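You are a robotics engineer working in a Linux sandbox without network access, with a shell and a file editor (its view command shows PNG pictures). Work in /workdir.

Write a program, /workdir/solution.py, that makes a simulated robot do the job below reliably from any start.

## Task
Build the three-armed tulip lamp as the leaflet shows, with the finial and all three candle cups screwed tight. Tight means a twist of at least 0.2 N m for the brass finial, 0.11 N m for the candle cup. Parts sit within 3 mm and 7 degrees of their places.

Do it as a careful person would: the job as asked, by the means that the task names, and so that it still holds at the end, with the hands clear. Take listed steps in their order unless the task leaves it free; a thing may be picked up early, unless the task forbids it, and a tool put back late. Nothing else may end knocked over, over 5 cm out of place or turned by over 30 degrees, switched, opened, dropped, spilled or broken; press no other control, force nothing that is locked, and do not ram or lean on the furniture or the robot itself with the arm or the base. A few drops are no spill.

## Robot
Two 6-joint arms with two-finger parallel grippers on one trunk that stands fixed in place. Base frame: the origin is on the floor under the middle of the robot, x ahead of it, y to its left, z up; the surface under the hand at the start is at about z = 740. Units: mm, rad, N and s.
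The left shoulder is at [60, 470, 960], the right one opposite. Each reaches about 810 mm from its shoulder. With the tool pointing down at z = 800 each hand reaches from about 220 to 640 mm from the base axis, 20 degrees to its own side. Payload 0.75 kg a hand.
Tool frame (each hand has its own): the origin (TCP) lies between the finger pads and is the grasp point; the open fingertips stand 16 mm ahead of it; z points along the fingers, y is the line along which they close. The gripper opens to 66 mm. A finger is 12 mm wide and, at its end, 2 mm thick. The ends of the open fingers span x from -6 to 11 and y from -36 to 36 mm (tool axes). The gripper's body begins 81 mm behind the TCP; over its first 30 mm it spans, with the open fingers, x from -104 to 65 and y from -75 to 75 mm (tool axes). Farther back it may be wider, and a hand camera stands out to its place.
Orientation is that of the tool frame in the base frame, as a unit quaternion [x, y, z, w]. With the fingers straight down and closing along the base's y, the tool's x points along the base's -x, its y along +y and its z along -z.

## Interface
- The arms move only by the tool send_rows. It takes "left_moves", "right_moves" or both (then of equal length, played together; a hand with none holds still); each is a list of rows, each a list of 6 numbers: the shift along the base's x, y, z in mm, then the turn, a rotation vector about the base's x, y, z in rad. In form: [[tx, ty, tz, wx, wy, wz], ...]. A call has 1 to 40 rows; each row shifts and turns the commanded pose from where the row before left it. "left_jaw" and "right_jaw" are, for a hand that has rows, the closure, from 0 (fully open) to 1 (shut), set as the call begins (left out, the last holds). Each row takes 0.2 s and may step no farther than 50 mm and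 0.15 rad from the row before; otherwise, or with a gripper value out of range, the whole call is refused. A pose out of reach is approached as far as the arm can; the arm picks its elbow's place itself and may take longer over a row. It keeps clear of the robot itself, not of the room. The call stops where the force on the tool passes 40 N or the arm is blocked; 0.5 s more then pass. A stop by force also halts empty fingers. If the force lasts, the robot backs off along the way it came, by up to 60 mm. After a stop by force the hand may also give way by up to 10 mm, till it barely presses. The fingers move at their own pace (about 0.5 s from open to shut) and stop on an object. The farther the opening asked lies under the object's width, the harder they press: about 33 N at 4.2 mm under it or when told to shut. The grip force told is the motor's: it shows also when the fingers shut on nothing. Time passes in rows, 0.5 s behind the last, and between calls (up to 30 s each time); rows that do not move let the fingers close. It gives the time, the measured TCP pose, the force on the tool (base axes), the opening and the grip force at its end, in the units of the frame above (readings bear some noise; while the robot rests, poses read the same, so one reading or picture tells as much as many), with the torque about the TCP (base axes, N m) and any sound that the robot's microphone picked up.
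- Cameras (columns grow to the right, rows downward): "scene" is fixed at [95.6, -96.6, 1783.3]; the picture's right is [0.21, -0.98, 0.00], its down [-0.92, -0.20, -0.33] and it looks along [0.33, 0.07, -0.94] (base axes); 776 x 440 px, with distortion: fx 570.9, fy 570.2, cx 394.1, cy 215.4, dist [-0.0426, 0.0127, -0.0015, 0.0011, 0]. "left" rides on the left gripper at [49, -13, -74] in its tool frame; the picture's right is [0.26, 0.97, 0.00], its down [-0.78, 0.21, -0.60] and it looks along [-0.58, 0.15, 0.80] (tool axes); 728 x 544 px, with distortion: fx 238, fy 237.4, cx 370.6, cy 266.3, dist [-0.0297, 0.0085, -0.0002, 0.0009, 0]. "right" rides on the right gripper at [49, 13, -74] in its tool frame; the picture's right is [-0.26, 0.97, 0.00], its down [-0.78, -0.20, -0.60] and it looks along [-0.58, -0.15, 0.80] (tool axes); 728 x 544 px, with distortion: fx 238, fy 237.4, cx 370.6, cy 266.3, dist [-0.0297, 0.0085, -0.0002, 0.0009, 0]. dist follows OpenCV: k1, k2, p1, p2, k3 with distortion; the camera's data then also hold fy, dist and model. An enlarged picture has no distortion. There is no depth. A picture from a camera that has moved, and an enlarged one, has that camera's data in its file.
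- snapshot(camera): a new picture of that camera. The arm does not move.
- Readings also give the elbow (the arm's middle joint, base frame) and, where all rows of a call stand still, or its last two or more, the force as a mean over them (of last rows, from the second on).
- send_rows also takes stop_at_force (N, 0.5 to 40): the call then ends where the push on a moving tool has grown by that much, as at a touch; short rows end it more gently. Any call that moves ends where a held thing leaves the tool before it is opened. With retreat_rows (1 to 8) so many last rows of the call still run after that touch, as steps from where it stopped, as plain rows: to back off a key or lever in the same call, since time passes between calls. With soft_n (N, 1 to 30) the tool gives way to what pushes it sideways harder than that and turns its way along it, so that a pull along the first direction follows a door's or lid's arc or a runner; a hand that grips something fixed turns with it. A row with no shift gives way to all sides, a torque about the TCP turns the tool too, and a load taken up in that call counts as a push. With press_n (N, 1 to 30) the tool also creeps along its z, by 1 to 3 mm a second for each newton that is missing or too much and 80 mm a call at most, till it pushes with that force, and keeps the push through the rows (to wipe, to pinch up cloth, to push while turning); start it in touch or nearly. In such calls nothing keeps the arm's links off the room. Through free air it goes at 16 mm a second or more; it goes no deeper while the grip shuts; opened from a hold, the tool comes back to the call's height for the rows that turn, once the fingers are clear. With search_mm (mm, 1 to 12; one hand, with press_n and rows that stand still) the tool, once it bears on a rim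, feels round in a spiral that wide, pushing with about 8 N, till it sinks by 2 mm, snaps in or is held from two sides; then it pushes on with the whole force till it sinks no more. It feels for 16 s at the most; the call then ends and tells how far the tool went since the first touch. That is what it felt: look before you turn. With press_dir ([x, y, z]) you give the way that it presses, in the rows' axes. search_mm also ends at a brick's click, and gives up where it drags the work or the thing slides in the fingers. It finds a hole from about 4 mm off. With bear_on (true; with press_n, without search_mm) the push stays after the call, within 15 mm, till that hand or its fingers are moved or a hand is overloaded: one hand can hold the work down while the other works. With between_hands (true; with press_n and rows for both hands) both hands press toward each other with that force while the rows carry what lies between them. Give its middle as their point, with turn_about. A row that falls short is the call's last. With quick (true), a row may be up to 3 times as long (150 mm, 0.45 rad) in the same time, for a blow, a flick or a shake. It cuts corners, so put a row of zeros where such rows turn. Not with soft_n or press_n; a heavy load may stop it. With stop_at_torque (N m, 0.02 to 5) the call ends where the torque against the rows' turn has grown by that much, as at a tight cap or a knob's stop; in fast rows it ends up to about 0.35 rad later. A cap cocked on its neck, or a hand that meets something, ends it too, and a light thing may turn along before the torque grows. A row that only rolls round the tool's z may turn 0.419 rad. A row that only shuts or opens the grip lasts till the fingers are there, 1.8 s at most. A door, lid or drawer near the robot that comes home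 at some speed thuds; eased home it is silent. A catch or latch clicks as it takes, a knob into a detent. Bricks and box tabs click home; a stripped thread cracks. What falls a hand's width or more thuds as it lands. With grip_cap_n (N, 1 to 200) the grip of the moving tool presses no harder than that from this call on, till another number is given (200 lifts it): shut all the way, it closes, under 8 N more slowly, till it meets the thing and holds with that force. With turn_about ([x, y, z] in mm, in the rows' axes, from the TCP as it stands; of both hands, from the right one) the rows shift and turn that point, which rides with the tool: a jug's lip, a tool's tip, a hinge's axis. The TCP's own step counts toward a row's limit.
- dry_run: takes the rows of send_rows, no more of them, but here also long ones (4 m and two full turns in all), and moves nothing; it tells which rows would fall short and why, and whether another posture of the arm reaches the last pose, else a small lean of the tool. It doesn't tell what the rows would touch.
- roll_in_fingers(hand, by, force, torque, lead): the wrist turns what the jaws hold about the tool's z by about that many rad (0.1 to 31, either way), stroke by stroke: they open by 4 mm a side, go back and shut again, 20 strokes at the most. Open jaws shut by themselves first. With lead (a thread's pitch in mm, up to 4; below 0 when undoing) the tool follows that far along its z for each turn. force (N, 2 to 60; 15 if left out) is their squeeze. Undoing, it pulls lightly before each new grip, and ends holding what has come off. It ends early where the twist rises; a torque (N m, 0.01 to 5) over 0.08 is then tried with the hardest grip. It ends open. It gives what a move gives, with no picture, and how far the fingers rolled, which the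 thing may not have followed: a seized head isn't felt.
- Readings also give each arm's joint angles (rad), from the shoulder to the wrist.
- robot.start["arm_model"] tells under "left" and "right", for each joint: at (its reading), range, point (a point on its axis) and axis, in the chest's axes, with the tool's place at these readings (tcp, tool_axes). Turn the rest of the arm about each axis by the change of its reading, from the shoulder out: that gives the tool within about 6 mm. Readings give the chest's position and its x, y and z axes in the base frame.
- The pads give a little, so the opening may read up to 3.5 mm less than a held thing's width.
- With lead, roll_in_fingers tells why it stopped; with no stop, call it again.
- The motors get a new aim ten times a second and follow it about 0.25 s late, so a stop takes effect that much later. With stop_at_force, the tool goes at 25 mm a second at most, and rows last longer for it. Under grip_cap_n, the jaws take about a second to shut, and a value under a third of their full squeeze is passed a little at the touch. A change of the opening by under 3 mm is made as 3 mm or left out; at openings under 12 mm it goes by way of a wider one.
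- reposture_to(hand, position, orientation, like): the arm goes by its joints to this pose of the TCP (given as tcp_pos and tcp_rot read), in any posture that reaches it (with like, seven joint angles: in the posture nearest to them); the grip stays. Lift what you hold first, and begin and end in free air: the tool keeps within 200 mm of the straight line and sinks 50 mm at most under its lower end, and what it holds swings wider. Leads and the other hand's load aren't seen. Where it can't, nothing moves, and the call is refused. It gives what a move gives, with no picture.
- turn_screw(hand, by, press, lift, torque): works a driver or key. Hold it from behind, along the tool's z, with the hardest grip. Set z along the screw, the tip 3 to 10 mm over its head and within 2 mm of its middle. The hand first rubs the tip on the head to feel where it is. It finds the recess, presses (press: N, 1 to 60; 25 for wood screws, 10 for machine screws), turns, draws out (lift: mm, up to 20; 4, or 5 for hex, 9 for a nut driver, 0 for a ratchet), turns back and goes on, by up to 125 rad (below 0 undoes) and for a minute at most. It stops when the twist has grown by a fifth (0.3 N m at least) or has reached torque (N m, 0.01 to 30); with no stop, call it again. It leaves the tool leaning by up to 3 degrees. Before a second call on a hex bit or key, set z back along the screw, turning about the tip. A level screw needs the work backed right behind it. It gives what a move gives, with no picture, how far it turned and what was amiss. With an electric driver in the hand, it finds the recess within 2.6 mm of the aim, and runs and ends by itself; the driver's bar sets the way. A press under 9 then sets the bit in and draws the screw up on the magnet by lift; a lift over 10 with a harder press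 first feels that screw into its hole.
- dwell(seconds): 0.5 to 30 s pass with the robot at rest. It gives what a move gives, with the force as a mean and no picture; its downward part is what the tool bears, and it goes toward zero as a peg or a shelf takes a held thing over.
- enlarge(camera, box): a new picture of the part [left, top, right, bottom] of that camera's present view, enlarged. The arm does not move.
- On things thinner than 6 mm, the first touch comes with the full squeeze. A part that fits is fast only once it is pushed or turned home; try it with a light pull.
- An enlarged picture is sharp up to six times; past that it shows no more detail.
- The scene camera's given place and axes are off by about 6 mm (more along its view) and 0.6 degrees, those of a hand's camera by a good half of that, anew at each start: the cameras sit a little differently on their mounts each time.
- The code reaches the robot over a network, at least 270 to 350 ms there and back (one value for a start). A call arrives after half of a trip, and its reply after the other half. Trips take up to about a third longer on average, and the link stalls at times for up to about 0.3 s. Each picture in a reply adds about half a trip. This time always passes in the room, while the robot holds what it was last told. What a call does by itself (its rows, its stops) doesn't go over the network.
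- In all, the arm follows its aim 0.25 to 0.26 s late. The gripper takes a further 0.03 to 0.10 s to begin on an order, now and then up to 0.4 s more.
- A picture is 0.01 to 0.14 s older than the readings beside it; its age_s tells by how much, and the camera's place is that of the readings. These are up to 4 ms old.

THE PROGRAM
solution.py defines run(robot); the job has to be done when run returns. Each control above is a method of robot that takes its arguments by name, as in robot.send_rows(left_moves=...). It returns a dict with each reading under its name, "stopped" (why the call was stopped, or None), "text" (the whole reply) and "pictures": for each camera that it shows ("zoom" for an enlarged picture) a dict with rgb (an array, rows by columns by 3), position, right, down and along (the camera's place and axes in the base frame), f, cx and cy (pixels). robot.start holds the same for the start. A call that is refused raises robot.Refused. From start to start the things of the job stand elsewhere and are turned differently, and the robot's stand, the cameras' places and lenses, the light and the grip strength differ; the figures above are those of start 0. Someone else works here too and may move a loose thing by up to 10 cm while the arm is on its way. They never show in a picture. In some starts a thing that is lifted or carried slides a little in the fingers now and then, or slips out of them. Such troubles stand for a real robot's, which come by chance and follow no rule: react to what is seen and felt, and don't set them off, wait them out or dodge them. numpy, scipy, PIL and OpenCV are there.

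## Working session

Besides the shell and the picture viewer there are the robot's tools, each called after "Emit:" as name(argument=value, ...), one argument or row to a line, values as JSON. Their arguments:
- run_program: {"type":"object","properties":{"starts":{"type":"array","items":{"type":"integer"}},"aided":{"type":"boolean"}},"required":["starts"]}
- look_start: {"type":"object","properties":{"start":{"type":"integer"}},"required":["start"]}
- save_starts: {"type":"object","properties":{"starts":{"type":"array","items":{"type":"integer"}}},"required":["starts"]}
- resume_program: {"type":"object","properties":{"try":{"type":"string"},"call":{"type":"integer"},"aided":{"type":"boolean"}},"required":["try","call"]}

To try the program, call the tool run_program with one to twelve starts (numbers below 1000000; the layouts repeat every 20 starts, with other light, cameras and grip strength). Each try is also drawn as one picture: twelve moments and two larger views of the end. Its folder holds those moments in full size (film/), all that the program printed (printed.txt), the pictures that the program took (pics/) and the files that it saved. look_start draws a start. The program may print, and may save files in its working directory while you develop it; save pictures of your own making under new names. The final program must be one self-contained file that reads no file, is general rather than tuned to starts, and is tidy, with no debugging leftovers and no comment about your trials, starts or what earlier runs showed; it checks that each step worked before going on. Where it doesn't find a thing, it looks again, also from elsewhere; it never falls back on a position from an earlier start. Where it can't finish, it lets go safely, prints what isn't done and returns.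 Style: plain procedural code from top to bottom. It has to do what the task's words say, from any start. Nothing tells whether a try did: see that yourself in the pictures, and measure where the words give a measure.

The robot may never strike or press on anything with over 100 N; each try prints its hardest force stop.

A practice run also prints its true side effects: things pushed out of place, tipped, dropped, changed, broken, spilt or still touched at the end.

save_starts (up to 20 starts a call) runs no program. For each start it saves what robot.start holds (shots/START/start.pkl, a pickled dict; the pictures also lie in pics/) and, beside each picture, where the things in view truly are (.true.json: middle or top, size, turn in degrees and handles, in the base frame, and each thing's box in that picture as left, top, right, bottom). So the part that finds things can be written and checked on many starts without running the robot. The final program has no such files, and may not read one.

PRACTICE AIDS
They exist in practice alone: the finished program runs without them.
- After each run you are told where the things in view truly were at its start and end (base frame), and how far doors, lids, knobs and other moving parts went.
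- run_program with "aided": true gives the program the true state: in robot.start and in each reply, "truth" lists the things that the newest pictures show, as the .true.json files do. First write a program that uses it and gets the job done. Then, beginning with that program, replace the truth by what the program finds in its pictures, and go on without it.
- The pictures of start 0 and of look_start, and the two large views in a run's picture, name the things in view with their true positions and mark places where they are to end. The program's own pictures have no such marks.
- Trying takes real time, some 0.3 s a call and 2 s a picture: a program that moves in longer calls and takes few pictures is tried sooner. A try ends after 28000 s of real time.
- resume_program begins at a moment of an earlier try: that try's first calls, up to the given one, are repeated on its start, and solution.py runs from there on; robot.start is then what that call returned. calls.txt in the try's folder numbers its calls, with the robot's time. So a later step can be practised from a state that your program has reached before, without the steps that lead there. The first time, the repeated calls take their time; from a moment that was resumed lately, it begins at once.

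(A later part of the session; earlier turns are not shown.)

```bash
cd /workdir && ls runs | tail -3 && grep -n "move r" runs/012_start0/dev.txt | head -3; awk '/move r/{f=1} f' runs/012_start0/dev.txt | grep -E "shade|bead|move r" | cut -c1-130 | head -70
```

```text
011_start0
011_start3
012_start0
1:[1 4s]   move r 16 free (310.0 -410.0 1000.0) miss (-1.39 -0.25 -8.77)(-11 18 -1) F (12 3 1)
93:[46 109s]   move r 8 free (300.0 -330.0 960.0) miss (0.70 -0.88 -1.38)(-2 7 -4) F (1 1 7)
94:[48 113s]   move r 10 free (360.0 -200.0 960.0) miss (1.82 0.57 1.69)(3 -9 3) F (-5 -5 1)
[1 4s]   move r 16 free (310.0 -410.0 1000.0) miss (-1.39 -0.25 -8.77)(-11 18 -1) F (12 3 1)
[46 109s]   move r 8 free (300.0 -330.0 960.0) miss (0.70 -0.88 -1.38)(-2 7 -4) F (1 1 7)
[48 113s]   move r 10 free (360.0 -200.0 960.0) miss (1.82 0.57 1.69)(3 -9 3) F (-5 -5 1)
[50 115s]   move r 2 free (360.0 -200.0 960.0) miss (-2.78 -1.02 -1.16)(-6 6 2) F (-10 -8 -2)
[55 115s]    fit#100 55 shade confirm z1.0 sh0.56 n249 su0.9 (1.01 -1.52 -2.85)(-13 5 0)
[55 115s]    fit#101 55 shade confirm z1.0 sh0.56 n249 su0.9 (1.17 -1.78 -2.87)(-13 5 0)
[55 115s]    fit#102 55 shade confirm z1.0 sh0.56 n249 su0.9 (1.59 -2.33 -2.84)(-13 5 0)
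[55 115s]    fit#103 55 shade confirm z1.0 sh0.56 n249 su0.9 (-0.38 -0.10 -2.86)(-13 5 -0)
[55 115s]    fit#104 55 shade confirm z1.0 sh0.56 n249 su0.9 (2.53 -3.28 -2.86)(-13 5 1)
[55 115s]    fit#105 55 shade confirm z1.0 sh0.56 n249 su0.9 (2.18 -3.09 -2.88)(-13 5 1)
[55 115s]    fit#106 55 shade confirm z1.0 sh0.56 n249 su0.9 (2.56 -3.64 -2.85)(-13 5 1)
[55 115s]    fit#107 55 shade confirm z1.0 sh0.56 n249 su0.9 (0.10 -0.40 -2.87)(-13 5 -0)
[55 115s]    fit#108 55 shade confirm z1.0 sh0.47 n436 su0.5 (0.77 -0.22 -0.40)(-5 7 1)
[56 115s]    fit#109 56 shade confirm z4.6 sh0.49 n434 su1.9 (-2.78 0.75 2.17)(-4 14 -1)
[56 115s]    fit#110 56 shade confirm z1.0 sh0.56 n249 su0.9 (2.89 -4.20 -2.76)(-13 5 1)
[56 115s]    fit#111 56 shade confirm z1.0 sh0.56 n249 su0.9 (3.34 -5.50 -2.77)(-13 5 1)
[56 115s]    fit#112 56 shade confirm z1.0 sh0.47 n436 su0.5 (-1.10 -0.48 -0.30)(-5 7 -0)
[57 115s]    fit#113 57 shade confirm z4.6 sh0.48 n435 su1.9 (-4.89 0.52 2.17)(-4 14 -2)
[57 115s]    fit#114 57 shade confirm z1.0 sh0.47 n436 su0.5 (2.56 -0.05 -0.28)(-5 7 1)
[58 115s]    fit#115 58 shade confirm z4.6 sh0.48 n435 su1.9 (-1.40 1.00 2.18)(-4 14 -1)
[59 129s]   move r 10 free (300.0 -330.0 960.0) miss (-0.33 -0.07 0.64)(2 -6 2) F (2 2 4)
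[60 129s]    fit#119 60 bead confirm z1.0 sh0.79 n135 su0.7 (0.95 -0.55 4.45)(-6 -6 -0)
[61 129s]    fit#120 61 bead confirm z4.8 sh0.64 n179 su2.1 (1.61 0.23 2.86)(7 -19 -0)
[63 129s]    fit#130 63 shade confirm z1.0 sh0.59 n470 su0.5 (4.69 0.78 -0.90)(1 7 0)
[64 129s]    fit#131 64 shade confirm z4.9 sh0.45 n464 su2.0 (1.92 0.54 2.65)(-6 12 -0)
[64 129s]    fit#132 64 shade confirm z1.0 sh0.59 n470 su0.5 (2.32 0.93 -1.07)(0 7 0)
[65 129s]    fit#133 65 shade confirm z4.9 sh0.45 n464 su2.0 (-0.24 0.83 2.34)(-6 12 -0)
[65 129s]    fit#134 65 shade confirm z1.0 sh0.65 n481 su0.7 (0.02 -0.62 0.50)(-13 2 0)
[66 129s]    fit#135 66 shade confirm z4.9 sh0.47 n482 su1.9 (-1.79 2.69 3.22)(-3 10 -0)
[66 129s]    fit#136 66 shade confirm z1.0 sh0.65 n481 su0.7 (2.96 -2.08 0.37)(-13 2 0)
[67 129s]    fit#137 67 shade confirm z4.9 sh0.47 n482 su1.9 (1.29 1.37 3.23)(-3 10 0)
[68 141s]   move r 14 free (480.0 -260.0 990.0) miss (0.69 -0.84 -1.01)(-2 5 0) F (-19 -9 -7)
[70 141s]    fit#142 70 shade confirm z1.0 sh0.55 n385 su0.7 (-1.04 1.03 1.55)(-4 10 -0)
[71 141s]    fit#143 71 shade confirm z4.8 sh0.53 n380 su2.3 (-1.36 5.10 4.66)(4 11 -0)
[71 141s]    fit#144 71 shade confirm z1.0 sh0.50 n445 su0.4 (0.08 -1.01 1.43)(-0 5 -0)
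[72 141s]    fit#145 72 shade confirm z4.9 sh0.54 n449 su1.7 (-1.29 -0.26 1.92)(0 14 0)
[72 141s]    fit#146 72 shade confirm z1.0 sh0.64 n334 su0.6 (2.17 -1.07 0.20)(-5 -7 -0)
[73 141s]    fit#147 73 shade confirm z4.9 sh0.49 n334 su0.9 (1.50 -0.57 1.11)(-5 -4 -0)
[73 141s]    fit#148 73 shade confirm z1.0 sh0.64 n334 su0.6 (-1.90 1.24 0.30)(-5 -7 -0)
[74 141s]    fit#149 74 shade confirm z4.9 sh0.49 n334 su0.8 (-2.47 1.57 1.09)(-5 -4 -0)
[75 151s]   move r 12 free (480.0 -460.0 990.9) miss (-0.77 0.79 -1.33)(6 2 -4) F (18 0 3)
[76 151s]    fit#150 76 shade review z1.0 sh0.63 n338 su1.6 (0.49 -2.64 -1.84)(-9 -13 1)
[76 151s]    fit#153 76 shade review z1.0 sh0.53 n336 su0.6 (-0.73 0.14 -0.11)(4 7 0)
[76 151s]    fit#154 76 shade confirm z1.0 sh0.45 n401 su1.8 (-13.41 -32.84 2.15)(-1 9 -1)
[77 151s]    fit#155 77 shade confirm z3.4 sh0.12 n409 su0.7 (1.29 0.73 1.61)(3 1 0)
[77 151s]    fit#156 77 shade confirm z1.0 sh0.45 n401 su1.7 (-13.20 -32.18 2.25)(-1 9 -1)
[78 151s]    fit#157 78 shade confirm z3.4 sh0.12 n398 su0.6 (-4.32 -2.53 -0.98)(-4 -1 -0)
[78 151s]    fit#158 78 shade confirm z1.0 sh0.45 n401 su2.0 (-7.41 -41.01 2.35)(-1 8 -1)
[79 151s]    fit#159 79 shade confirm z3.3 sh0.12 n407 su0.9 (7.04 -7.30 1.51)(1 6 -0)
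[79 151s]    fit#160 79 shade confirm z1.0 sh0.24 n357 su1.4 (2.14 3.48 -2.39)(21 -12 0)
[79 151s]    fit#161 79 shade confirm z1.0 sh0.45 n400 su0.7 (-1.11 -3.51 2.49)(-1 8 -0)
[80 151s]    fit#162 80 shade confirm z3.8 sh0.42 n413 su1.6 (-0.45 -4.03 2.75)(-8 7 -0)
[80 151s]    fit#163 80 shade confirm z1.0 sh0.45 n401 su1.8 (-13.17 -32.83 2.55)(-1 8 -1)
[81 151s]    fit#164 81 shade confirm z3.4 sh0.12 n398 su0.8 (-4.31 -3.43 -0.64)(-7 -2 -0)
[81 151s]    fit#165 81 shade confirm z1.0 sh0.45 n400 su1.7 (-12.49 -32.27 2.69)(-1 8 -1)
[82 151s]    fit#166 82 shade confirm z3.4 sh0.12 n402 su0.9 (-3.51 -1.09 -2.27)(-2 -0 -0)
[82 151s]    fit#167 82 shade confirm z1.0 sh0.24 n356 su1.4 (3.00 4.15 -2.01)(21 -13 0)
[82 151s]    fit#168 82 shade confirm z1.0 sh0.45 n401 su2.0 (-6.44 -40.39 3.01)(-1 7 -1)
[83 151s]    fit#169 83 shade confirm z3.3 sh0.12 n407 su0.9 (8.15 -6.16 1.51)(-0 6 -0)
[83 151s]    fit#170 83 shade confirm z1.0 sh0.45 n400 su0.7 (0.74 -5.44 3.12)(-1 7 -0)
[84 151s]    fit#171 84 shade confirm z3.8 sh0.42 n413 su1.6 (1.21 -5.54 2.86)(-8 7 -0)
[84 151s]    fit#172 84 shade confirm z1.0 sh0.45 n400 su0.7 (-2.06 -4.59 3.21)(-1 7 -0)
[85 151s]    fit#173 85 shade confirm z3.8 sh0.42 n413 su1.6 (-1.51 -4.81 2.97)(-8 6 -0)
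[86 168s]   move r 23 free (300.0 -400.0 960.0) miss (-0.24 0.77 -1.03)(-0 0 7) F (1 0 6)
[87 168s]    fit#177 87 shade review z1.0 sh0.55 n476 su1.5 (-1.33 -1.16 1.93)(-6 5 -2)
[87 168s]    fit#178 87 bead review z1.0 sh0.62 n232 su1.1 (-1.21 1.34 -3.88)(-8 6 1)
[87 168s]    fit#180 87 shade confirm z1.0 sh0.58 n157 su1.0 (-1.36 -1.57 2.64)(9 13 -0)
[88 178s]   move r 25 free (330.0 -480.0 960.0) miss (-0.24 -1.02 1.57)(-4 4 -8) F (-3 0 2)
[89 178s]    fit#185 89 shade confirm z1.0 sh0.54 n205 su1.2 (1.55 0.37 -4.41)(6 12 -0)
[89 178s]    fit#186 89 shade confirm z1.0 sh0.54 n205 su1.2 (1.60 1.30 -4.37)(6 12 -0)
```

```bash
cd /workdir && ls && wc -l src/*.py && cat build.sh && cat src/a_geom.py src/b_shapes.py
```

```text
build.sh
dev.py
models.py
pics
rp.py
runs
s2.py
sf.py
shots
show_layouts.py
solution.py
src
start0
t1.py
t10.py
t2.py
t3.py
t4.py
t5.py
t6.py
t7.py
t8.py
t9.py
tools.py
v
  105 src/a_geom.py
  161 src/b_shapes.py
  101 src/base0.py
  180 src/c_fit.py
  157 src/c_fit_old.py
  101 src/d_parts.py
  188 src/e_arm.py
   22 src/exp1.py
   14 src/exp2.py
   25 src/exp3.py
   23 src/exp4.py
   68 src/exp5.py
   58 src/exp6.py
   12 src/exp7.py
  279 src/f_see.py
  169 src/g_plan.py
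  272 src/h_job.py
   21 src/logwrap.py
   85 src/z_dev.py
 2041 total
#!/bin/bash
# usage: build.sh [final]
cd /workdir/src
cat a_geom.py b_shapes.py c_fit.py d_parts.py e_arm.py f_see.py g_plan.py h_job.py > ../solution.py
if [ "$1" != final ]; then cat z_dev.py $1 >> ../solution.py; fi
cd .. && python3 -c "import solution" && rm -rf __pycache__ && wc -l solution.py
import cv2
import numpy as np
from scipy import ndimage
from scipy.interpolate import CubicSpline
from scipy.spatial import ConvexHull
from scipy.spatial.transform import Rotation

UP = np.array([0.0, 0.0, 1.0])
TABLE = 740.0
TABLE_COLOUR = np.array([104.0, 130.0, 112.0])
deg = np.radians


# ---------------------------------------------------------------- poses

def turn(v):
    """Rotation matrix of a rotation vector."""
    return cv2.Rodrigues(np.asarray(v, float))[0]


def rotvec(R):
    return Rotation.from_matrix(R[:3, :3]).as_rotvec()


def pose(p=(0, 0, 0), R=np.eye(3)):
    T = np.eye(4)
    T[:3, :3], T[:3, 3] = R, p
    return T


def upright(x, y, z, yaw=0.0):
    return pose((x, y, z), turn((0, 0, yaw)))


def inv(T):
    return pose(-T[:3, :3].T @ T[:3, 3], T[:3, :3].T)


def carry(T, X):
    return np.asarray(X, float) @ T[:3, :3].T + T[:3, 3]


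def unit(v):
    return v / np.maximum(np.linalg.norm(v, axis=-1, keepdims=True), 1e-9)


def wrap(a, period=2 * np.pi):
    return (a + period / 2) % period - period / 2


def yaw_of(T):
    return np.arctan2(T[1, 0], T[0, 0])


def lean_of(T):
    return np.arccos(np.clip(T[2, 2], -1, 1))


def swing(a, b):
    """The shortest rotation that takes direction a to direction b."""
    axis = np.cross(a, b)
    return turn(unit(axis) * np.arctan2(np.linalg.norm(axis), a @ b))


def nudged(T, step):
    """T shifted by step[:3] and turned by step[3:], both in its own axes."""
    return T @ pose(step[:3], turn(step[3:]))


def difference(A, B):
    """The step that nudges A into B."""
    D = inv(A) @ B
    return np.r_[D[:3, 3], rotvec(D)]



def both(R):
    """A rotation acting on steps (shift and turn)."""
    return np.kron(np.eye(2), R[:3, :3])


def lever(a, b):
    """Takes a small step of a rigid body, given at its point a, to its point b."""
    M = np.eye(6)
    M[:3, 3:] = np.cross(np.eye(3), b - a).T
    return M


def moved(T, step):
    """T shifted by step[:3] and turned by step[3:], both in the outer axes."""
    return pose(T[:3, 3] + step[:3], turn(step[3:]) @ T[:3, :3])


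def step_between(A, B):
    """The step that moves A into B."""
    return np.r_[B[:3, 3] - A[:3, 3], rotvec(B[:3, :3] @ A[:3, :3].T)]


def raised(T, height):
    return pose(T[:3, 3] + height * UP, T[:3, :3])


def pointing_down(yaw, tilt=0.0):
    """The tool's axes with the camera looking toward the azimuth yaw and the fingers leaning that way by tilt."""
    return turn((0, 0, yaw)) @ turn((0, -tilt, 0)) @ np.diag([-1.0, 1.0, -1.0])

# ---------------------------------------------------------------- shapes
# A shape holds sharp edges (point, direction), pairs of neighbouring surface points
# with their normals (the outline passes between them) and solids that hide things.

def shape(edges=(), skins=(), solids=()):
    pairs = []
    for X, N in skins:
        grid = np.concatenate([X, N], -1)
        pairs.append(np.concatenate([grid[1:], grid[:-1]], -1).reshape(-1, 12))
        pairs.append(np.concatenate([grid[:, 1:], grid[:, :-1]], -1).reshape(-1, 12))
    return dict(edges=np.vstack([np.zeros((0, 6)), *edges]),
                pairs=np.vstack([np.zeros((0, 12)), *pairs]), solids=list(solids))


def joined(*pieces):
    """One shape out of (shape, pose) pieces."""
    edges, pairs, solids = [], [], []
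    for s, T in pieces:
        for rows, out in ((s['edges'], edges), (s['pairs'], pairs)):
            v = rows.reshape(-1, 2, 3) @ T[:3, :3].T
            v[:, 0] += T[:3, 3]
            out.append(v.reshape(rows.shape))
        solids += [(T @ S, lo, hi, depth) for S, lo, hi, depth in s['solids']]
    return dict(edges=np.vstack(edges), pairs=np.vstack(pairs), solids=solids)


def line(a, b, gap=1.2):
    a, b = np.array(a, float), np.array(b, float)
    n = max(1, int(np.linalg.norm(b - a) / gap))
    X = a + (b - a) * ((np.arange(n) + 0.5) / n)[:, None]
    return np.c_[X, np.tile(unit(b - a), (n, 1))]


def ring(r, z, gap=1.2):
    a = np.linspace(0, 2 * np.pi, int(np.clip(2 * np.pi * r / gap, 16, 160)), endpoint=False)
    return np.c_[r * np.cos(a), r * np.sin(a), z + 0 * a, -np.sin(a), np.cos(a), 0 * a]


def depth_map(mask, corner, cell):
    """A function that tells how deep points (a, b) lie within a drawn figure."""
    depth = (ndimage.distance_transform_edt(mask) * cell - cell / 2).astype(np.float32)

    def depth_at(a, b):
        i = np.clip(np.rint((b - corner[1]) / cell).astype(int), 0, depth.shape[0] - 1)
        j = np.clip(np.rint((a - corner[0]) / cell).astype(int), 0, depth.shape[1] - 1)
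        return depth[i, j]
    return depth_at


def lathe(profile, rings=(), gap=1.2):
    """A turned solid. The (r, z) profile runs counterclockwise; rings lists its crisp corners."""
    P = np.array(profile, float)
    along = np.diff(P, axis=0)
    normal = unit(np.c_[along[:, 1], -along[:, 0]])
    rows = []
    for i, n in enumerate(normal):
        count = max(1, int(np.linalg.norm(along[i]) / gap))
        rows += [np.r_[P[i] + along[i] * (k + 0.5) / count, n] for k in range(count)]
        if i + 1 < len(normal) and i + 1 not in rings and n[0] * normal[i + 1, 1] > n[1] * normal[i + 1, 0]:
            rows += [np.r_[P[i + 1], n], np.r_[P[i + 1], normal[i + 1]]]
        else:
            rows.append(np.full(4, np.nan))
    r, z, nr, nz = np.array(rows).T[:, :, None]
    a = np.linspace(0, 2 * np.pi, 73)
    skin = (np.stack([r * np.cos(a), r * np.sin(a), z + 0 * a], -1),
            np.stack([nr * np.cos(a), nr * np.sin(a), nz + 0 * a], -1))
    cell, (r1, z1), z0 = 0.125, P.max(0), P[:, 1].min()
    corner = np.array([-2.0, z0 - 1])
    mask = np.zeros((int((z1 - z0 + 2) / cell), int((r1 + 3) / cell)), np.uint8)
    figure = np.where(P == [0, np.inf], -2, P)
    cv2.fillPoly(mask, [np.rint((figure - corner) / cell).astype(np.int32)], 1)
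    depth_at = depth_map(mask, corner, cell)
    solid = (pose(), (-r1, -r1, z0), (r1, r1, z1), lambda X: depth_at(np.hypot(X[..., 0], X[..., 1]), X[..., 2]))
    return shape([ring(*P[i], gap) for i in rings], [skin], [solid])


def rectangle(lo, hi, z, inset=0.0):
    """The four sides of a level rectangle, short of its corners by inset."""
    (x0, y0), (x1, y1) = lo[:2], hi[:2]
    return [line((x0 + inset, y, z), (x1 - inset, y, z)) for y in (y0, y1)] + \
           [line((x, y0 + inset, z), (x, y1 - inset, z)) for x in (x0, x1)]


def block(lo, hi, radius):
    """A box with rounded edges."""
    lo, hi = np.array(lo, float), np.array(hi, float)
    middle, half = (lo + hi) / 2, (hi - lo) / 2 - radius
    skins = []
    for i in range(3):
        j, k = (i + 1) % 3, (i + 2) % 3
        for a0 in np.arange(4) * np.pi / 2:
            a = a0 + np.linspace(0, np.pi / 2, 5)
            t = np.linspace(-half[i], half[i], max(2, int(2 * half[i] / 1.2)))
            X, N = np.zeros((2, len(t), 5, 3))
            N[..., j], N[..., k] = np.cos(a), np.sin(a)
            X[..., i] = t[:, None]
            X[..., j], X[..., k] = np.sign(np.cos(a[2])) * half[j], np.sign(np.sin(a[2])) * half[k]
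            skins.append((middle + X + radius * N, N))

    def depth(X):
        return radius - np.linalg.norm(np.maximum(abs(X - middle) - half, 0), axis=-1)
    return shape(skins=skins, solids=[(pose(), lo, hi, depth)])


def tube(path, radius):
    """A round tube along a path of (x, z) points."""
    P = np.array(path, float)
    along = unit(np.gradient(P, axis=0))
    a = np.linspace(0, 2 * np.pi, 25)
    N = np.stack([-along[:, 1:] * np.cos(a), np.sin(a) + 0 * along[:, 1:], along[:, :1] * np.cos(a)], -1)
    X = np.c_[P[:, 0], 0 * P[:, 0], P[:, 1]][:, None] + radius * N
    cell, corner, far = 0.125, P.min(0) - radius - 1, P.max(0) + radius + 1
    mask = np.ones(((far - corner) / cell).astype(int)[::-1], np.uint8)
    cv2.polylines(mask, [np.rint((P - corner) / cell).astype(np.int32)], False, 0)
    away = depth_map(mask, corner, cell)
    solid = (pose(), (corner[0], -radius, corner[1]), (far[0], radius, far[1]),
             lambda X: radius - np.hypot(away(X[..., 0], X[..., 2]), X[..., 1]))
    return shape(skins=[(X, N)], solids=[solid])


def hull(points):
    """A convex solid that only hides things."""
    points = np.array(points, float)
    planes = np.unique(ConvexHull(points).equations.round(5), axis=0)
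    return shape(solids=[(pose(), points.min(0), points.max(0), lambda X: -(X @ planes[:, :3].T + planes[:, 3]).max(-1))])


def blocked(X, way, solids, start, end, sink):
    """Which of the lines from X along way, between start and end, sink that deep into a solid."""
    out = np.zeros(len(X), bool)
    for S, lo, hi, depth in solids:
        P, W = (X - S[:3, 3]) @ S[:3, :3], way @ S[:3, :3] + 1e-9
        t0, t1 = (np.array(lo) - P) / W, (np.array(hi) - P) / W
        near, far = np.maximum(np.minimum(t0, t1).max(1), start), np.minimum(np.maximum(t0, t1).min(1), end)
        test = np.flatnonzero((far > near) & ~out)
        if len(test):
            length = (far - near)[test, None]
            t = near[test, None] + length * np.linspace(0, 1, int(np.clip(length.max(), 4, 70))) ** 1.4
            out[test] = depth(P[test, None] + t[..., None] * W[test, None]).max(1) > sink
    return out


def outline(model, eye, others=()):
    """The visible edge points of a shape, the direction across the edge at each,
    and whether the shape ends there in that direction."""
    A, B = model['pairs'][:, :6], model['pairs'][:, 6:]
    a, b = (np.einsum('ij,ij->i', P[:, 3:], eye - P[:, :3]) for P in (A, B))
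    k = np.flatnonzero(a * b < 0)
    rim = A[k] + (B[k] - A[k]) * (a[k] / (a[k] - b[k]))[:, None]
    rim = rim[np.unique(np.rint(rim[:, :3] / 0.7), axis=0, return_index=True)[1]]
    edges = model['edges']
    across = np.cross(edges[:, 3:], unit(eye - edges[:, :3]))
    clear = np.linalg.norm(across, axis=1) > 0.25
    X = np.vstack([rim[:, :3], edges[clear, :3]])
    N = unit(np.vstack([rim[:, 3:], across[clear]]))
    way = unit(eye - X)
    seen = ~blocked(X, way, list(others) + model['solids'], 0.3, np.linalg.norm(eye - X, axis=1), 0.22)
    X, N, way = X[seen], N[seen], way[seen]
    ahead, behind = (blocked(X + side * N, way, model['solids'], -150, 4, 0) for side in (0.8, -0.8))
    return X, np.where((ahead & ~behind)[:, None], -N, N), ahead != behind
```

```bash
cd /workdir && cat src/c_fit.py src/d_parts.py
```

```text
# ---------------------------------------------------------------- fitting shapes to pictures
# A view is an undistorted, colour-balanced picture with its lens. An item is (shape, material, pose).
# Poses in this section are in the camera's frame.

def chroma(image):
    image = image + 6
    return np.log(image[..., 0] / image[..., 1]), np.log(image[..., 2] / image[..., 1])


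def colour_balance(rgb):
    """The gains that give the green table top its standard colour."""
    image = cv2.GaussianBlur(rgb.astype(np.float32), (0, 0), 1.0)
    red, blue = chroma(image)
    table = (red < -0.08) & (red > -0.45) & (blue < 0) & (blue > -0.35) & (image[..., 1] > 64)
    return TABLE_COLOUR / np.median(image[table], 0) if table.mean() > 0.02 else np.ones(3)


def view_of(picture, gains):
    rgb = picture['rgb']
    f, cx, cy = picture['f'], picture['cx'], picture['cy']
    if 'dist' in picture:
        lens = np.array([[f, 0, cx], [0, picture['fy'], cy], [0, 0, 1]])
        plain = np.array([[f, 0, cx], [0, f, cy], [0, 0, 1]])
        rgb = cv2.undistort(rgb, lens, np.array(picture['dist'], float), None, plain)
    axes = Rotation.from_matrix(np.array([picture['right'], picture['down'], picture['along']]).T).as_matrix()
    return dict(image=cv2.GaussianBlur((rgb * gains).astype(np.float32), (0, 0), 0.8), f=f, centre=np.array([cx, cy]),
                size=np.array(rgb.shape[1::-1]), told=pose(picture['position'], axes))


def likeness(view, material):
    """How much each pixel looks like the material, from 0 to 1."""
    def above(x, width):
        return np.clip(0.5 + x / (2 * width), 0, 1)

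    if material not in view:
        red, blue = chroma(view['image'])
        light = view['image'].max(-1)
        if material == 'brass':
            like = np.maximum(above(-blue - 0.42, 0.15) * above(-blue - 0.9 * red - 0.05, 0.12),
                              above(light - 235, 15) * above(red + 0.03, 0.03) * above(-blue - 0.06, 0.04))
        elif material == 'copper':
            like = above(red - 0.08, 0.1) * above(-blue - 0.15, 0.08) * above(blue + 1.2 * red + 0.5, 0.15)
        elif material == 'glass':
            like = above(red + 0.02, 0.1) * above(red - 0.2 + above(light - 50, 10) * above(150 - light, 30) * 0.25, 0.08)
        elif material == 'gilt':
            like = cv2.GaussianBlur(view['image'][..., 1] - 1.1 * view['image'][..., 2], (0, 0), 1.3) / 40
        elif material == 'turquoise':
            like = above(-red - 0.42, 0.12) * above(blue + 0.14, 0.06)
        elif material == 'wax':
            like = above(red + 0.11, 0.05) * above(0.14 - red, 0.05) * above(blue + 0.3, 0.08) * above(light - 85, 20)
        else:
            like = above(red + 0.12, 0.05) * above(0.25 - abs(blue), 0.1) * above(85 - light, 15)
        view[material] = like.astype(np.float32)
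    return view[material]


def project(view, X):
    return view['centre'] + view['f'] * X[..., :2] / np.maximum(X[..., 2:], 1e-3)


def ray(view, uv):
    uv = np.asarray(uv, float)
    return np.concatenate([(uv - view['centre']) / view['f'], np.ones(uv.shape[:-1] + (1,))], -1)


def in_picture(view, uv, margin=4):
    return ((uv > margin) & (uv < view['size'] - 1 - margin)).all(-1)


def sample(image, at):
    at = at.astype(np.float32)
    return cv2.remap(image, at[..., 0], at[..., 1], cv2.INTER_LINEAR, borderMode=cv2.BORDER_REPLICATE)


def solids_of(items, T=np.eye(4)):
    return [(T @ at @ S, *rest) for model, _, at in items for S, *rest in model['solids']]


def drawn(view, items, T, others=()):
    """The outline of items that stand in the frame T: for each item its material and its points,
    the directions across them and where it ends. Others are items that may hide them."""
    out = []
    for model, material, at in items:
        back = inv(T @ at)
        X, N, outer = outline(model, back[:3, 3], solids_of(others, back))
        X, N = carry(at, X), N @ at[:3, :3].T
        keep = in_picture(view, project(view, carry(T, X)))
        if keep.any():
            out.append((material, X[keep], N[keep], outer[keep] | (material == 'gilt')))
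    return out


def edges_across(view, material, uv, across, outer, reach):
    """The edges (for gilt, the thin lines) on a short line across each pixel:
    their offsets and how well they suit (0 to 1)."""
    k = np.arange(-reach - 3, reach + 4)
    lines = [uv[:, None] + side * across[:, None, ::-1] * [1, -1] + k[:, None] * across[:, None] for side in (-2, 0, 2)]
    colour = sum(sample(view['image'], at) for at in lines) / 3
    like = sum(sample(likeness(view, material), at) for at in lines) / 3
    height = like[:, 2:-2] if material == 'gilt' else np.linalg.norm(colour[:, 3:-1] - colour[:, 1:-3], axis=-1) / 2
    left, mid, right = height[:, :-2], height[:, 1:-1], height[:, 2:]
    peak = (mid > left) & (mid >= right)
    offset = k[3:-3] + np.where(peak, (right - left) / np.maximum(2 * (2 * mid - left - right), 1e-6), 0)
    if material == 'gilt':
        contrast, suit = np.maximum(mid - (like[:, :-6] + like[:, 6:]) / 2 - 0.015, 0) / 0.04, 1.0
    else:
        contrast = np.maximum(mid - 0.7, 0) / (1.0 + 0.025 * colour[:, 3:-3].mean(-1))
        inside, outside = np.maximum(like[:, :-6], like[:, 1:-5]), like[:, 6:]
        suit = np.where(outer[:, None], (0.05 + 0.95 * inside) * (1 - 0.65 * outside), 0.35 * (inside + outside))
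    return offset, peak * suit * contrast ** 2 / (1 + contrast ** 2)


def slide(view, items, T, others, reach, count=1):
    """The poses, shifted across the view by up to reach pixels, at which the outline encloses
    its colour best, each after its score (1 at the most)."""
    reach, points = int(reach), []
    score = np.zeros((2 * reach + 1, 2 * reach + 1), np.float32)
    for material, X, N, outer in drawn(view, items[:1], T, others):
        C, across = carry(T, X[outer]), unit((N[outer] @ T[:3, :3].T)[:, :2])
        like = np.pad(cv2.GaussianBlur(likeness(view, material), (0, 0), 1.5), reach + 4, mode='edge')
        for side, weight in ((-3, 1.0), (3, -0.6)):
            for u, v in np.rint(project(view, C) + side * across).astype(int) + 4:
                score += weight * like[v:v + 2 * reach + 1, u:u + 2 * reach + 1]
        points += list(C)
    if len(points) < 10:
        return []
    peaks = np.argwhere((score == ndimage.maximum_filter(score, 11)) & (score > 0.15 * len(points)))
    peaks = peaks[np.argsort(-score[tuple(peaks.T)])[:count]]
    middle = np.mean(points, 0)
    at = project(view, middle)
    return [(score[tuple(p)] / len(points), pose((ray(view, at + p[::-1] - reach) - ray(view, at)) * middle[2]) @ T)
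            for p in peaks]


def refine(view, items, T, others, expected, doubt, blur):
    """Draws the outline of items onto the edges in the view by moving their frame T, which is held
    to the expected pose by the covariance doubt (mm and rad in its own axes). Gives the pose, the
    share of the outline that lies on edges, and what the picture alone tells about the pose."""
    hold = np.linalg.inv(doubt)
    result = dict(pose=T, share=0.0, count=0, information=np.zeros((6, 6)))
    for sigma in blur:
        rows = []
        for material, X, N, outer in drawn(view, items, T, others):
            C, across = carry(T, X), unit((N @ T[:3, :3].T)[:, :2])
            g = (np.c_[across, -(across * C[:, :2]).sum(1) / C[:, 2]] * view['f'] / C[:, 2:]) @ T[:3, :3]
            rows.append((np.c_[g, np.cross(X, g)], outer,
                         *edges_across(view, material, project(view, C), across, outer, int(2.5 * sigma + 1))))
        if not rows:
            break
        J, outer, offset, strength = (np.concatenate(v) for v in zip(*rows))
        trust = np.where(outer, 1.0, np.clip(2.0 / sigma, 0, 1) ** 2) / (2.0 * sigma) ** 2
        step, off = np.zeros(6), difference(expected, T)
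        for _ in range(4):
            miss = offset - (J @ step)[:, None]
            w = strength * np.exp(-0.5 * (miss / sigma) ** 2)
            total = w.sum(1)
            weighted = J.T * (trust * total / (total + 0.2))
            step = np.linalg.solve(weighted @ J + hold, weighted @ ((w * offset).sum(1) / (total + 1e-9)) - hold @ off)
        T = nudged(T, step)
        met = (strength * np.exp(-0.5 * (miss / 1.2) ** 2)).max(1)
        result = dict(pose=T, share=met.sum() / np.where(outer, 1, 0.7).sum(), count=len(J), information=weighted @ J)
    return result


def best_fit(view, items, middle, expected, doubt, others):
    """Fits items near their expected pose, searching as widely as the doubt about it calls for."""
    at = carry(expected, middle)
    G = (expected[:3, :3] @ lever(np.zeros(3), middle)[:3])[:2] * view['f'] / max(at[2], 30)
    pixels = np.sqrt(np.linalg.eigvalsh(G @ doubt @ G.T)[-1])
    starts = [(expected, np.clip(1.5 * pixels, 2.5, 9))]
    if pixels > 4:
        starts += [(T, 5) for _, T in slide(view, items, expected, others, min(3 * pixels, 150), 2)]
    results = [refine(view, items, T, others, expected, doubt, np.r_[np.geomspace(blur, 0.9, int(3 + blur / 2)), 0.9])
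               for T, blur in starts]
    for result in results:
        result['step'] = difference(expected, result['pose'])
        result['surprise'] = np.sqrt(result['step'] @ np.linalg.solve(doubt, result['step']))
    return max(results, key=lambda result: result['share'] - 0.015 * result['surprise'])


# ---------------------------------------------------------------- the lamp's parts and the gripper

def corners(lo, hi):
    return np.array([(x, y, z) for x in (lo[0], hi[0]) for y in (lo[1], hi[1]) for z in (lo[2], hi[2])], float)


def foot_shape():
    body = lathe([(0, 0), (68, 0), (68, 4), (66, 7), (48, 12.6), (15, 25.5), (9.2, 36), (15, 45.5), (9, 53.7), (14, 58.5),
                  (14, 60), (4, 60), (4, 119), (3.88, 119.5), (3.88, 130), (3.05, 130.5), (3.05, 132), (0, 132)],
                 rings=(1, 10, 16), gap=1.5)
    return joined((body, pose()), (shape([ring(65, 7.2, 2), ring(66.3, 7.2, 2)]), pose()))


def bead_shape():
    half = [(4.5, 1.5), (6, 0), (12, 0), (14.5, 3), (17, 6), (18.4, 9), (18.95, 12)]
    return lathe(half + [(19, 14)] + [(r, 28 - z) for r, z in half[::-1]] + half[:1], rings=(0, 1, 2, 12, 13, 14))


def hub_shape():
    lo, hi = (13.7, -6.75, 0), (34.4, 6.75, 20)
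    socket = joined((block(lo, hi, 0.45), pose()), (hull(corners((9, -5, 0), (13.7, 5, 19.5))), pose()),
                    (shape(rectangle((16.7, -3.3), (31.4, 3.3), 20, 0.8) + rectangle(lo, hi, 19.7, 1.2)), pose()))
    body = lathe([(4.4, 0), (11, 0), (11, 32), (4.4, 32), (4.4, 0)], rings=(1, 2, 3))
    return joined((body, pose()), *[(socket, upright(0, 0, 0, deg(a))) for a in (0, 120, 240)])


def arm_shape():
    """The origin lies where the tenon meets the head; x points to the stud."""
    knots = np.array([(0.1, 10.7), (1.8, 14), (6.5, 22.5), (13, 25.3), (24.8, 21.4), (30.2, 10), (33, -1), (38.4, -9.8),
                      (51, -13), (67.7, -9.7), (70.9, 1), (70.8, 13)])
    length = np.r_[0, np.cumsum(np.linalg.norm(np.diff(knots, axis=0), axis=1))]
    curve = tube(CubicSpline(length, knots)(np.arange(0, length[-1], 1.2)), 4.7)
    collar = lathe([(0, 14.2), (6, 14.2), (9, 17), (9, 21), (2.9, 21), (2.9, 31.8), (1.95, 33), (0, 33)], rings=(2, 3, 6))
    return joined((block((-6.2, -2, -19), (6.2, 2, 0), 1.2), pose()), (block((-9.8, -5.4, 0), (9.8, 5.4, 11.7), 2.6), pose()),
                  (curve, pose()), (collar, pose((71, 0, 0))))


def shade_pieces():
    wall = [(0, 0), (17.1, 0), (17.2, 20), (19.8, 27), (24.3, 35), (27.4, 43), (27.3, 52), (25.5, 62), (24.7, 72), (24.9, 82), (26.6, 91)]
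    glass = dict(lathe(wall, rings=(1,), gap=1.6), solids=lathe(wall + [(29.5, 99), (0, 99)])['solids'])
    return [(glass, 'glass'), (shape([ring(28.5, 99), ring(27.4, 50.5, 2), ring(26.5, 56.5, 2)]), 'gilt')]


def part(pieces, count, side, grip, pad, width, squeeze, entry, tilts, period=0.0):
    """grip is the point of the part that is held, pad the point of the tool that holds it,
    entry the height over its seat at which the part first meets the lamp,
    period the angle after which it looks the same (0 for a round part)."""
    cloud = np.vstack([np.vstack([s['pairs'][:, :3], s['edges'][:, :3]]) for s, _ in pieces])
    cloud = cloud[np.isfinite(cloud).all(1)]
    cloud = cloud[np.unique(np.rint(cloud / 4), axis=0, return_index=True)[1]]
    middle = (cloud.min(0) + cloud.max(0)) / 2 * ((1, 0, 1) if period > np.pi else (0, 0, 1))
    return dict(items=[(s, material, pose()) for s, material in pieces], material=pieces[0][1], cloud=cloud, middle=middle,
                radius=np.linalg.norm((cloud - middle)[:, :2], axis=1).max(), count=count, side=side, grip=np.array(grip, float),
                pad=np.array(pad, float), width=width, squeeze=squeeze, entry=entry, tilts=deg(tilts), period=period)


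LEANS = (0, 10, -10, 20, -20, 30, 40)
PARTS = {
    'foot': part([(foot_shape(), 'brass')], 1, 'right', (0, 0, 74), (3, 0, 8), 8, 200, 0, LEANS),
    'bead': part([(bead_shape(), 'turquoise')], 1, 'right', (0, 0, 14), (3, 0, 8), 38, 25, 72, LEANS),
    'hub': part([(hub_shape(), 'brass')], 1, 'right', (0, 0, 28), (3, 0, 11), 22, 200, 44, (0, 10, -10), deg(120)),
    'finial': part([(lathe([(0, 0), (9, 0), (9, 13), (6, 17), (12.2, 22.3), (12.2, 33.5), (2.05, 48), (0, 48)],
                           rings=(1, 2, 6)), 'brass')], 1, 'right', (0, 0, 28), (0, 0, 6), 24.4, 25, 12, (0,)),
    'arm': part([(arm_shape(), 'brass')], 3, 'left', (28, 0, 14), (3, 0, 6), 9.4, 200, 19, LEANS, deg(360)),
    'pan': part([(lathe([(3.4, 0), (16, 0), (27, 4), (27, 12), (24, 12), (24, 5.6), (13, 3), (3.4, 3), (3.4, 0)],
                        rings=(1, 2, 3, 4, 5, 7)), 'copper')], 3, 'left', (0, 0, 8.5), (3.5, 0, 11), 54, 20, 12, LEANS),
    'cup': part([(lathe([(0, 0), (11, 0), (8.5, 9), (19, 13), (19, 16), (14, 16), (14, 36), (13, 38), (11.9, 38), (10.7, 37),
                         (10.7, 16), (0, 16)], rings=(1, 3, 4, 5, 7, 8)), 'brass')], 3, 'right', (0, 0, 28), (0, 0, 7), 28, 25, 9, (0,)),
    'candle': part([(lathe([(0, 0), (8.5, 0), (10, 2), (10, 67.8), (8, 70), (0, 70)], rings=(3, 4)), 'wax')],
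                   3, 'left', (0, 0, 54), (3, 0, 5), 20, 15, 22, LEANS),
    'shade': part(shade_pieces(), 3, 'right', (0, 0, 99), (3, 0, 4), 59, 15, 77, LEANS),
}
# The wooden racks, in the frame of a part that stands in them, and that frame's height.
RACKS = {'arm': (776.0, [corners((-11, -8, -26), (11, 8, -0.5)), corners((-15, -28, -36), (15, 28, -26))]),
         'candle': (745.0, [corners((-17, -17, -5), (17, 17, 17))])}
GRIPPER_BODY = [corners((-35, -75, -130), (35, 75, -81)), corners((-104, -32, -140), (65, 32, -81)),
                corners((35, -28, -95), (66, 28, -66)), corners((-40, -40, -230), (40, 40, -130))]


def finger_corners(width):
    """For each finger the corners of its tip, its waist and its root."""
    tip = [(-1.4, -0.1, 16), (8.85, -0.1, 16), (8.85, 0.8, 16), (-1.4, 0.8, 16)]
    waist = [(-15.5, 3.67, -25), (17, 3.67, -25), (17, 18.5, -25), (-15.5, 18.5, -25)]
    root = [(x, y, z) for x, z in ((-23, -52), (26, -52), (-16, -72), (20, -72)) for y in (6, 28)]
    return [[(np.array(P) + (0, width / 2, 0)) * (1, side, 1) for P in (tip, waist, root)] for side in (1, -1)]


def finger_items(width, T=np.eye(4)):
    items = []
    for tip, waist, root in finger_corners(width):
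        edges = [line(tip[0], waist[0]), line(tip[2], waist[2]), line(tip[0], tip[1], 0.5)]
        items.append((shape(edges, solids=hull(np.r_[tip, waist])['solids'] + hull(np.r_[waist, root])['solids']), 'black', T))
    return items


def gripper_hulls(width):
    """The convex pieces of the gripper: corners and face planes."""
    pieces = GRIPPER_BODY + [P for tip, waist, root in finger_corners(width) for P in (np.r_[tip, waist], np.r_[waist, root])]
    return [(P, np.unique(ConvexHull(P).equations.round(4), axis=0)) for P in pieces]
```

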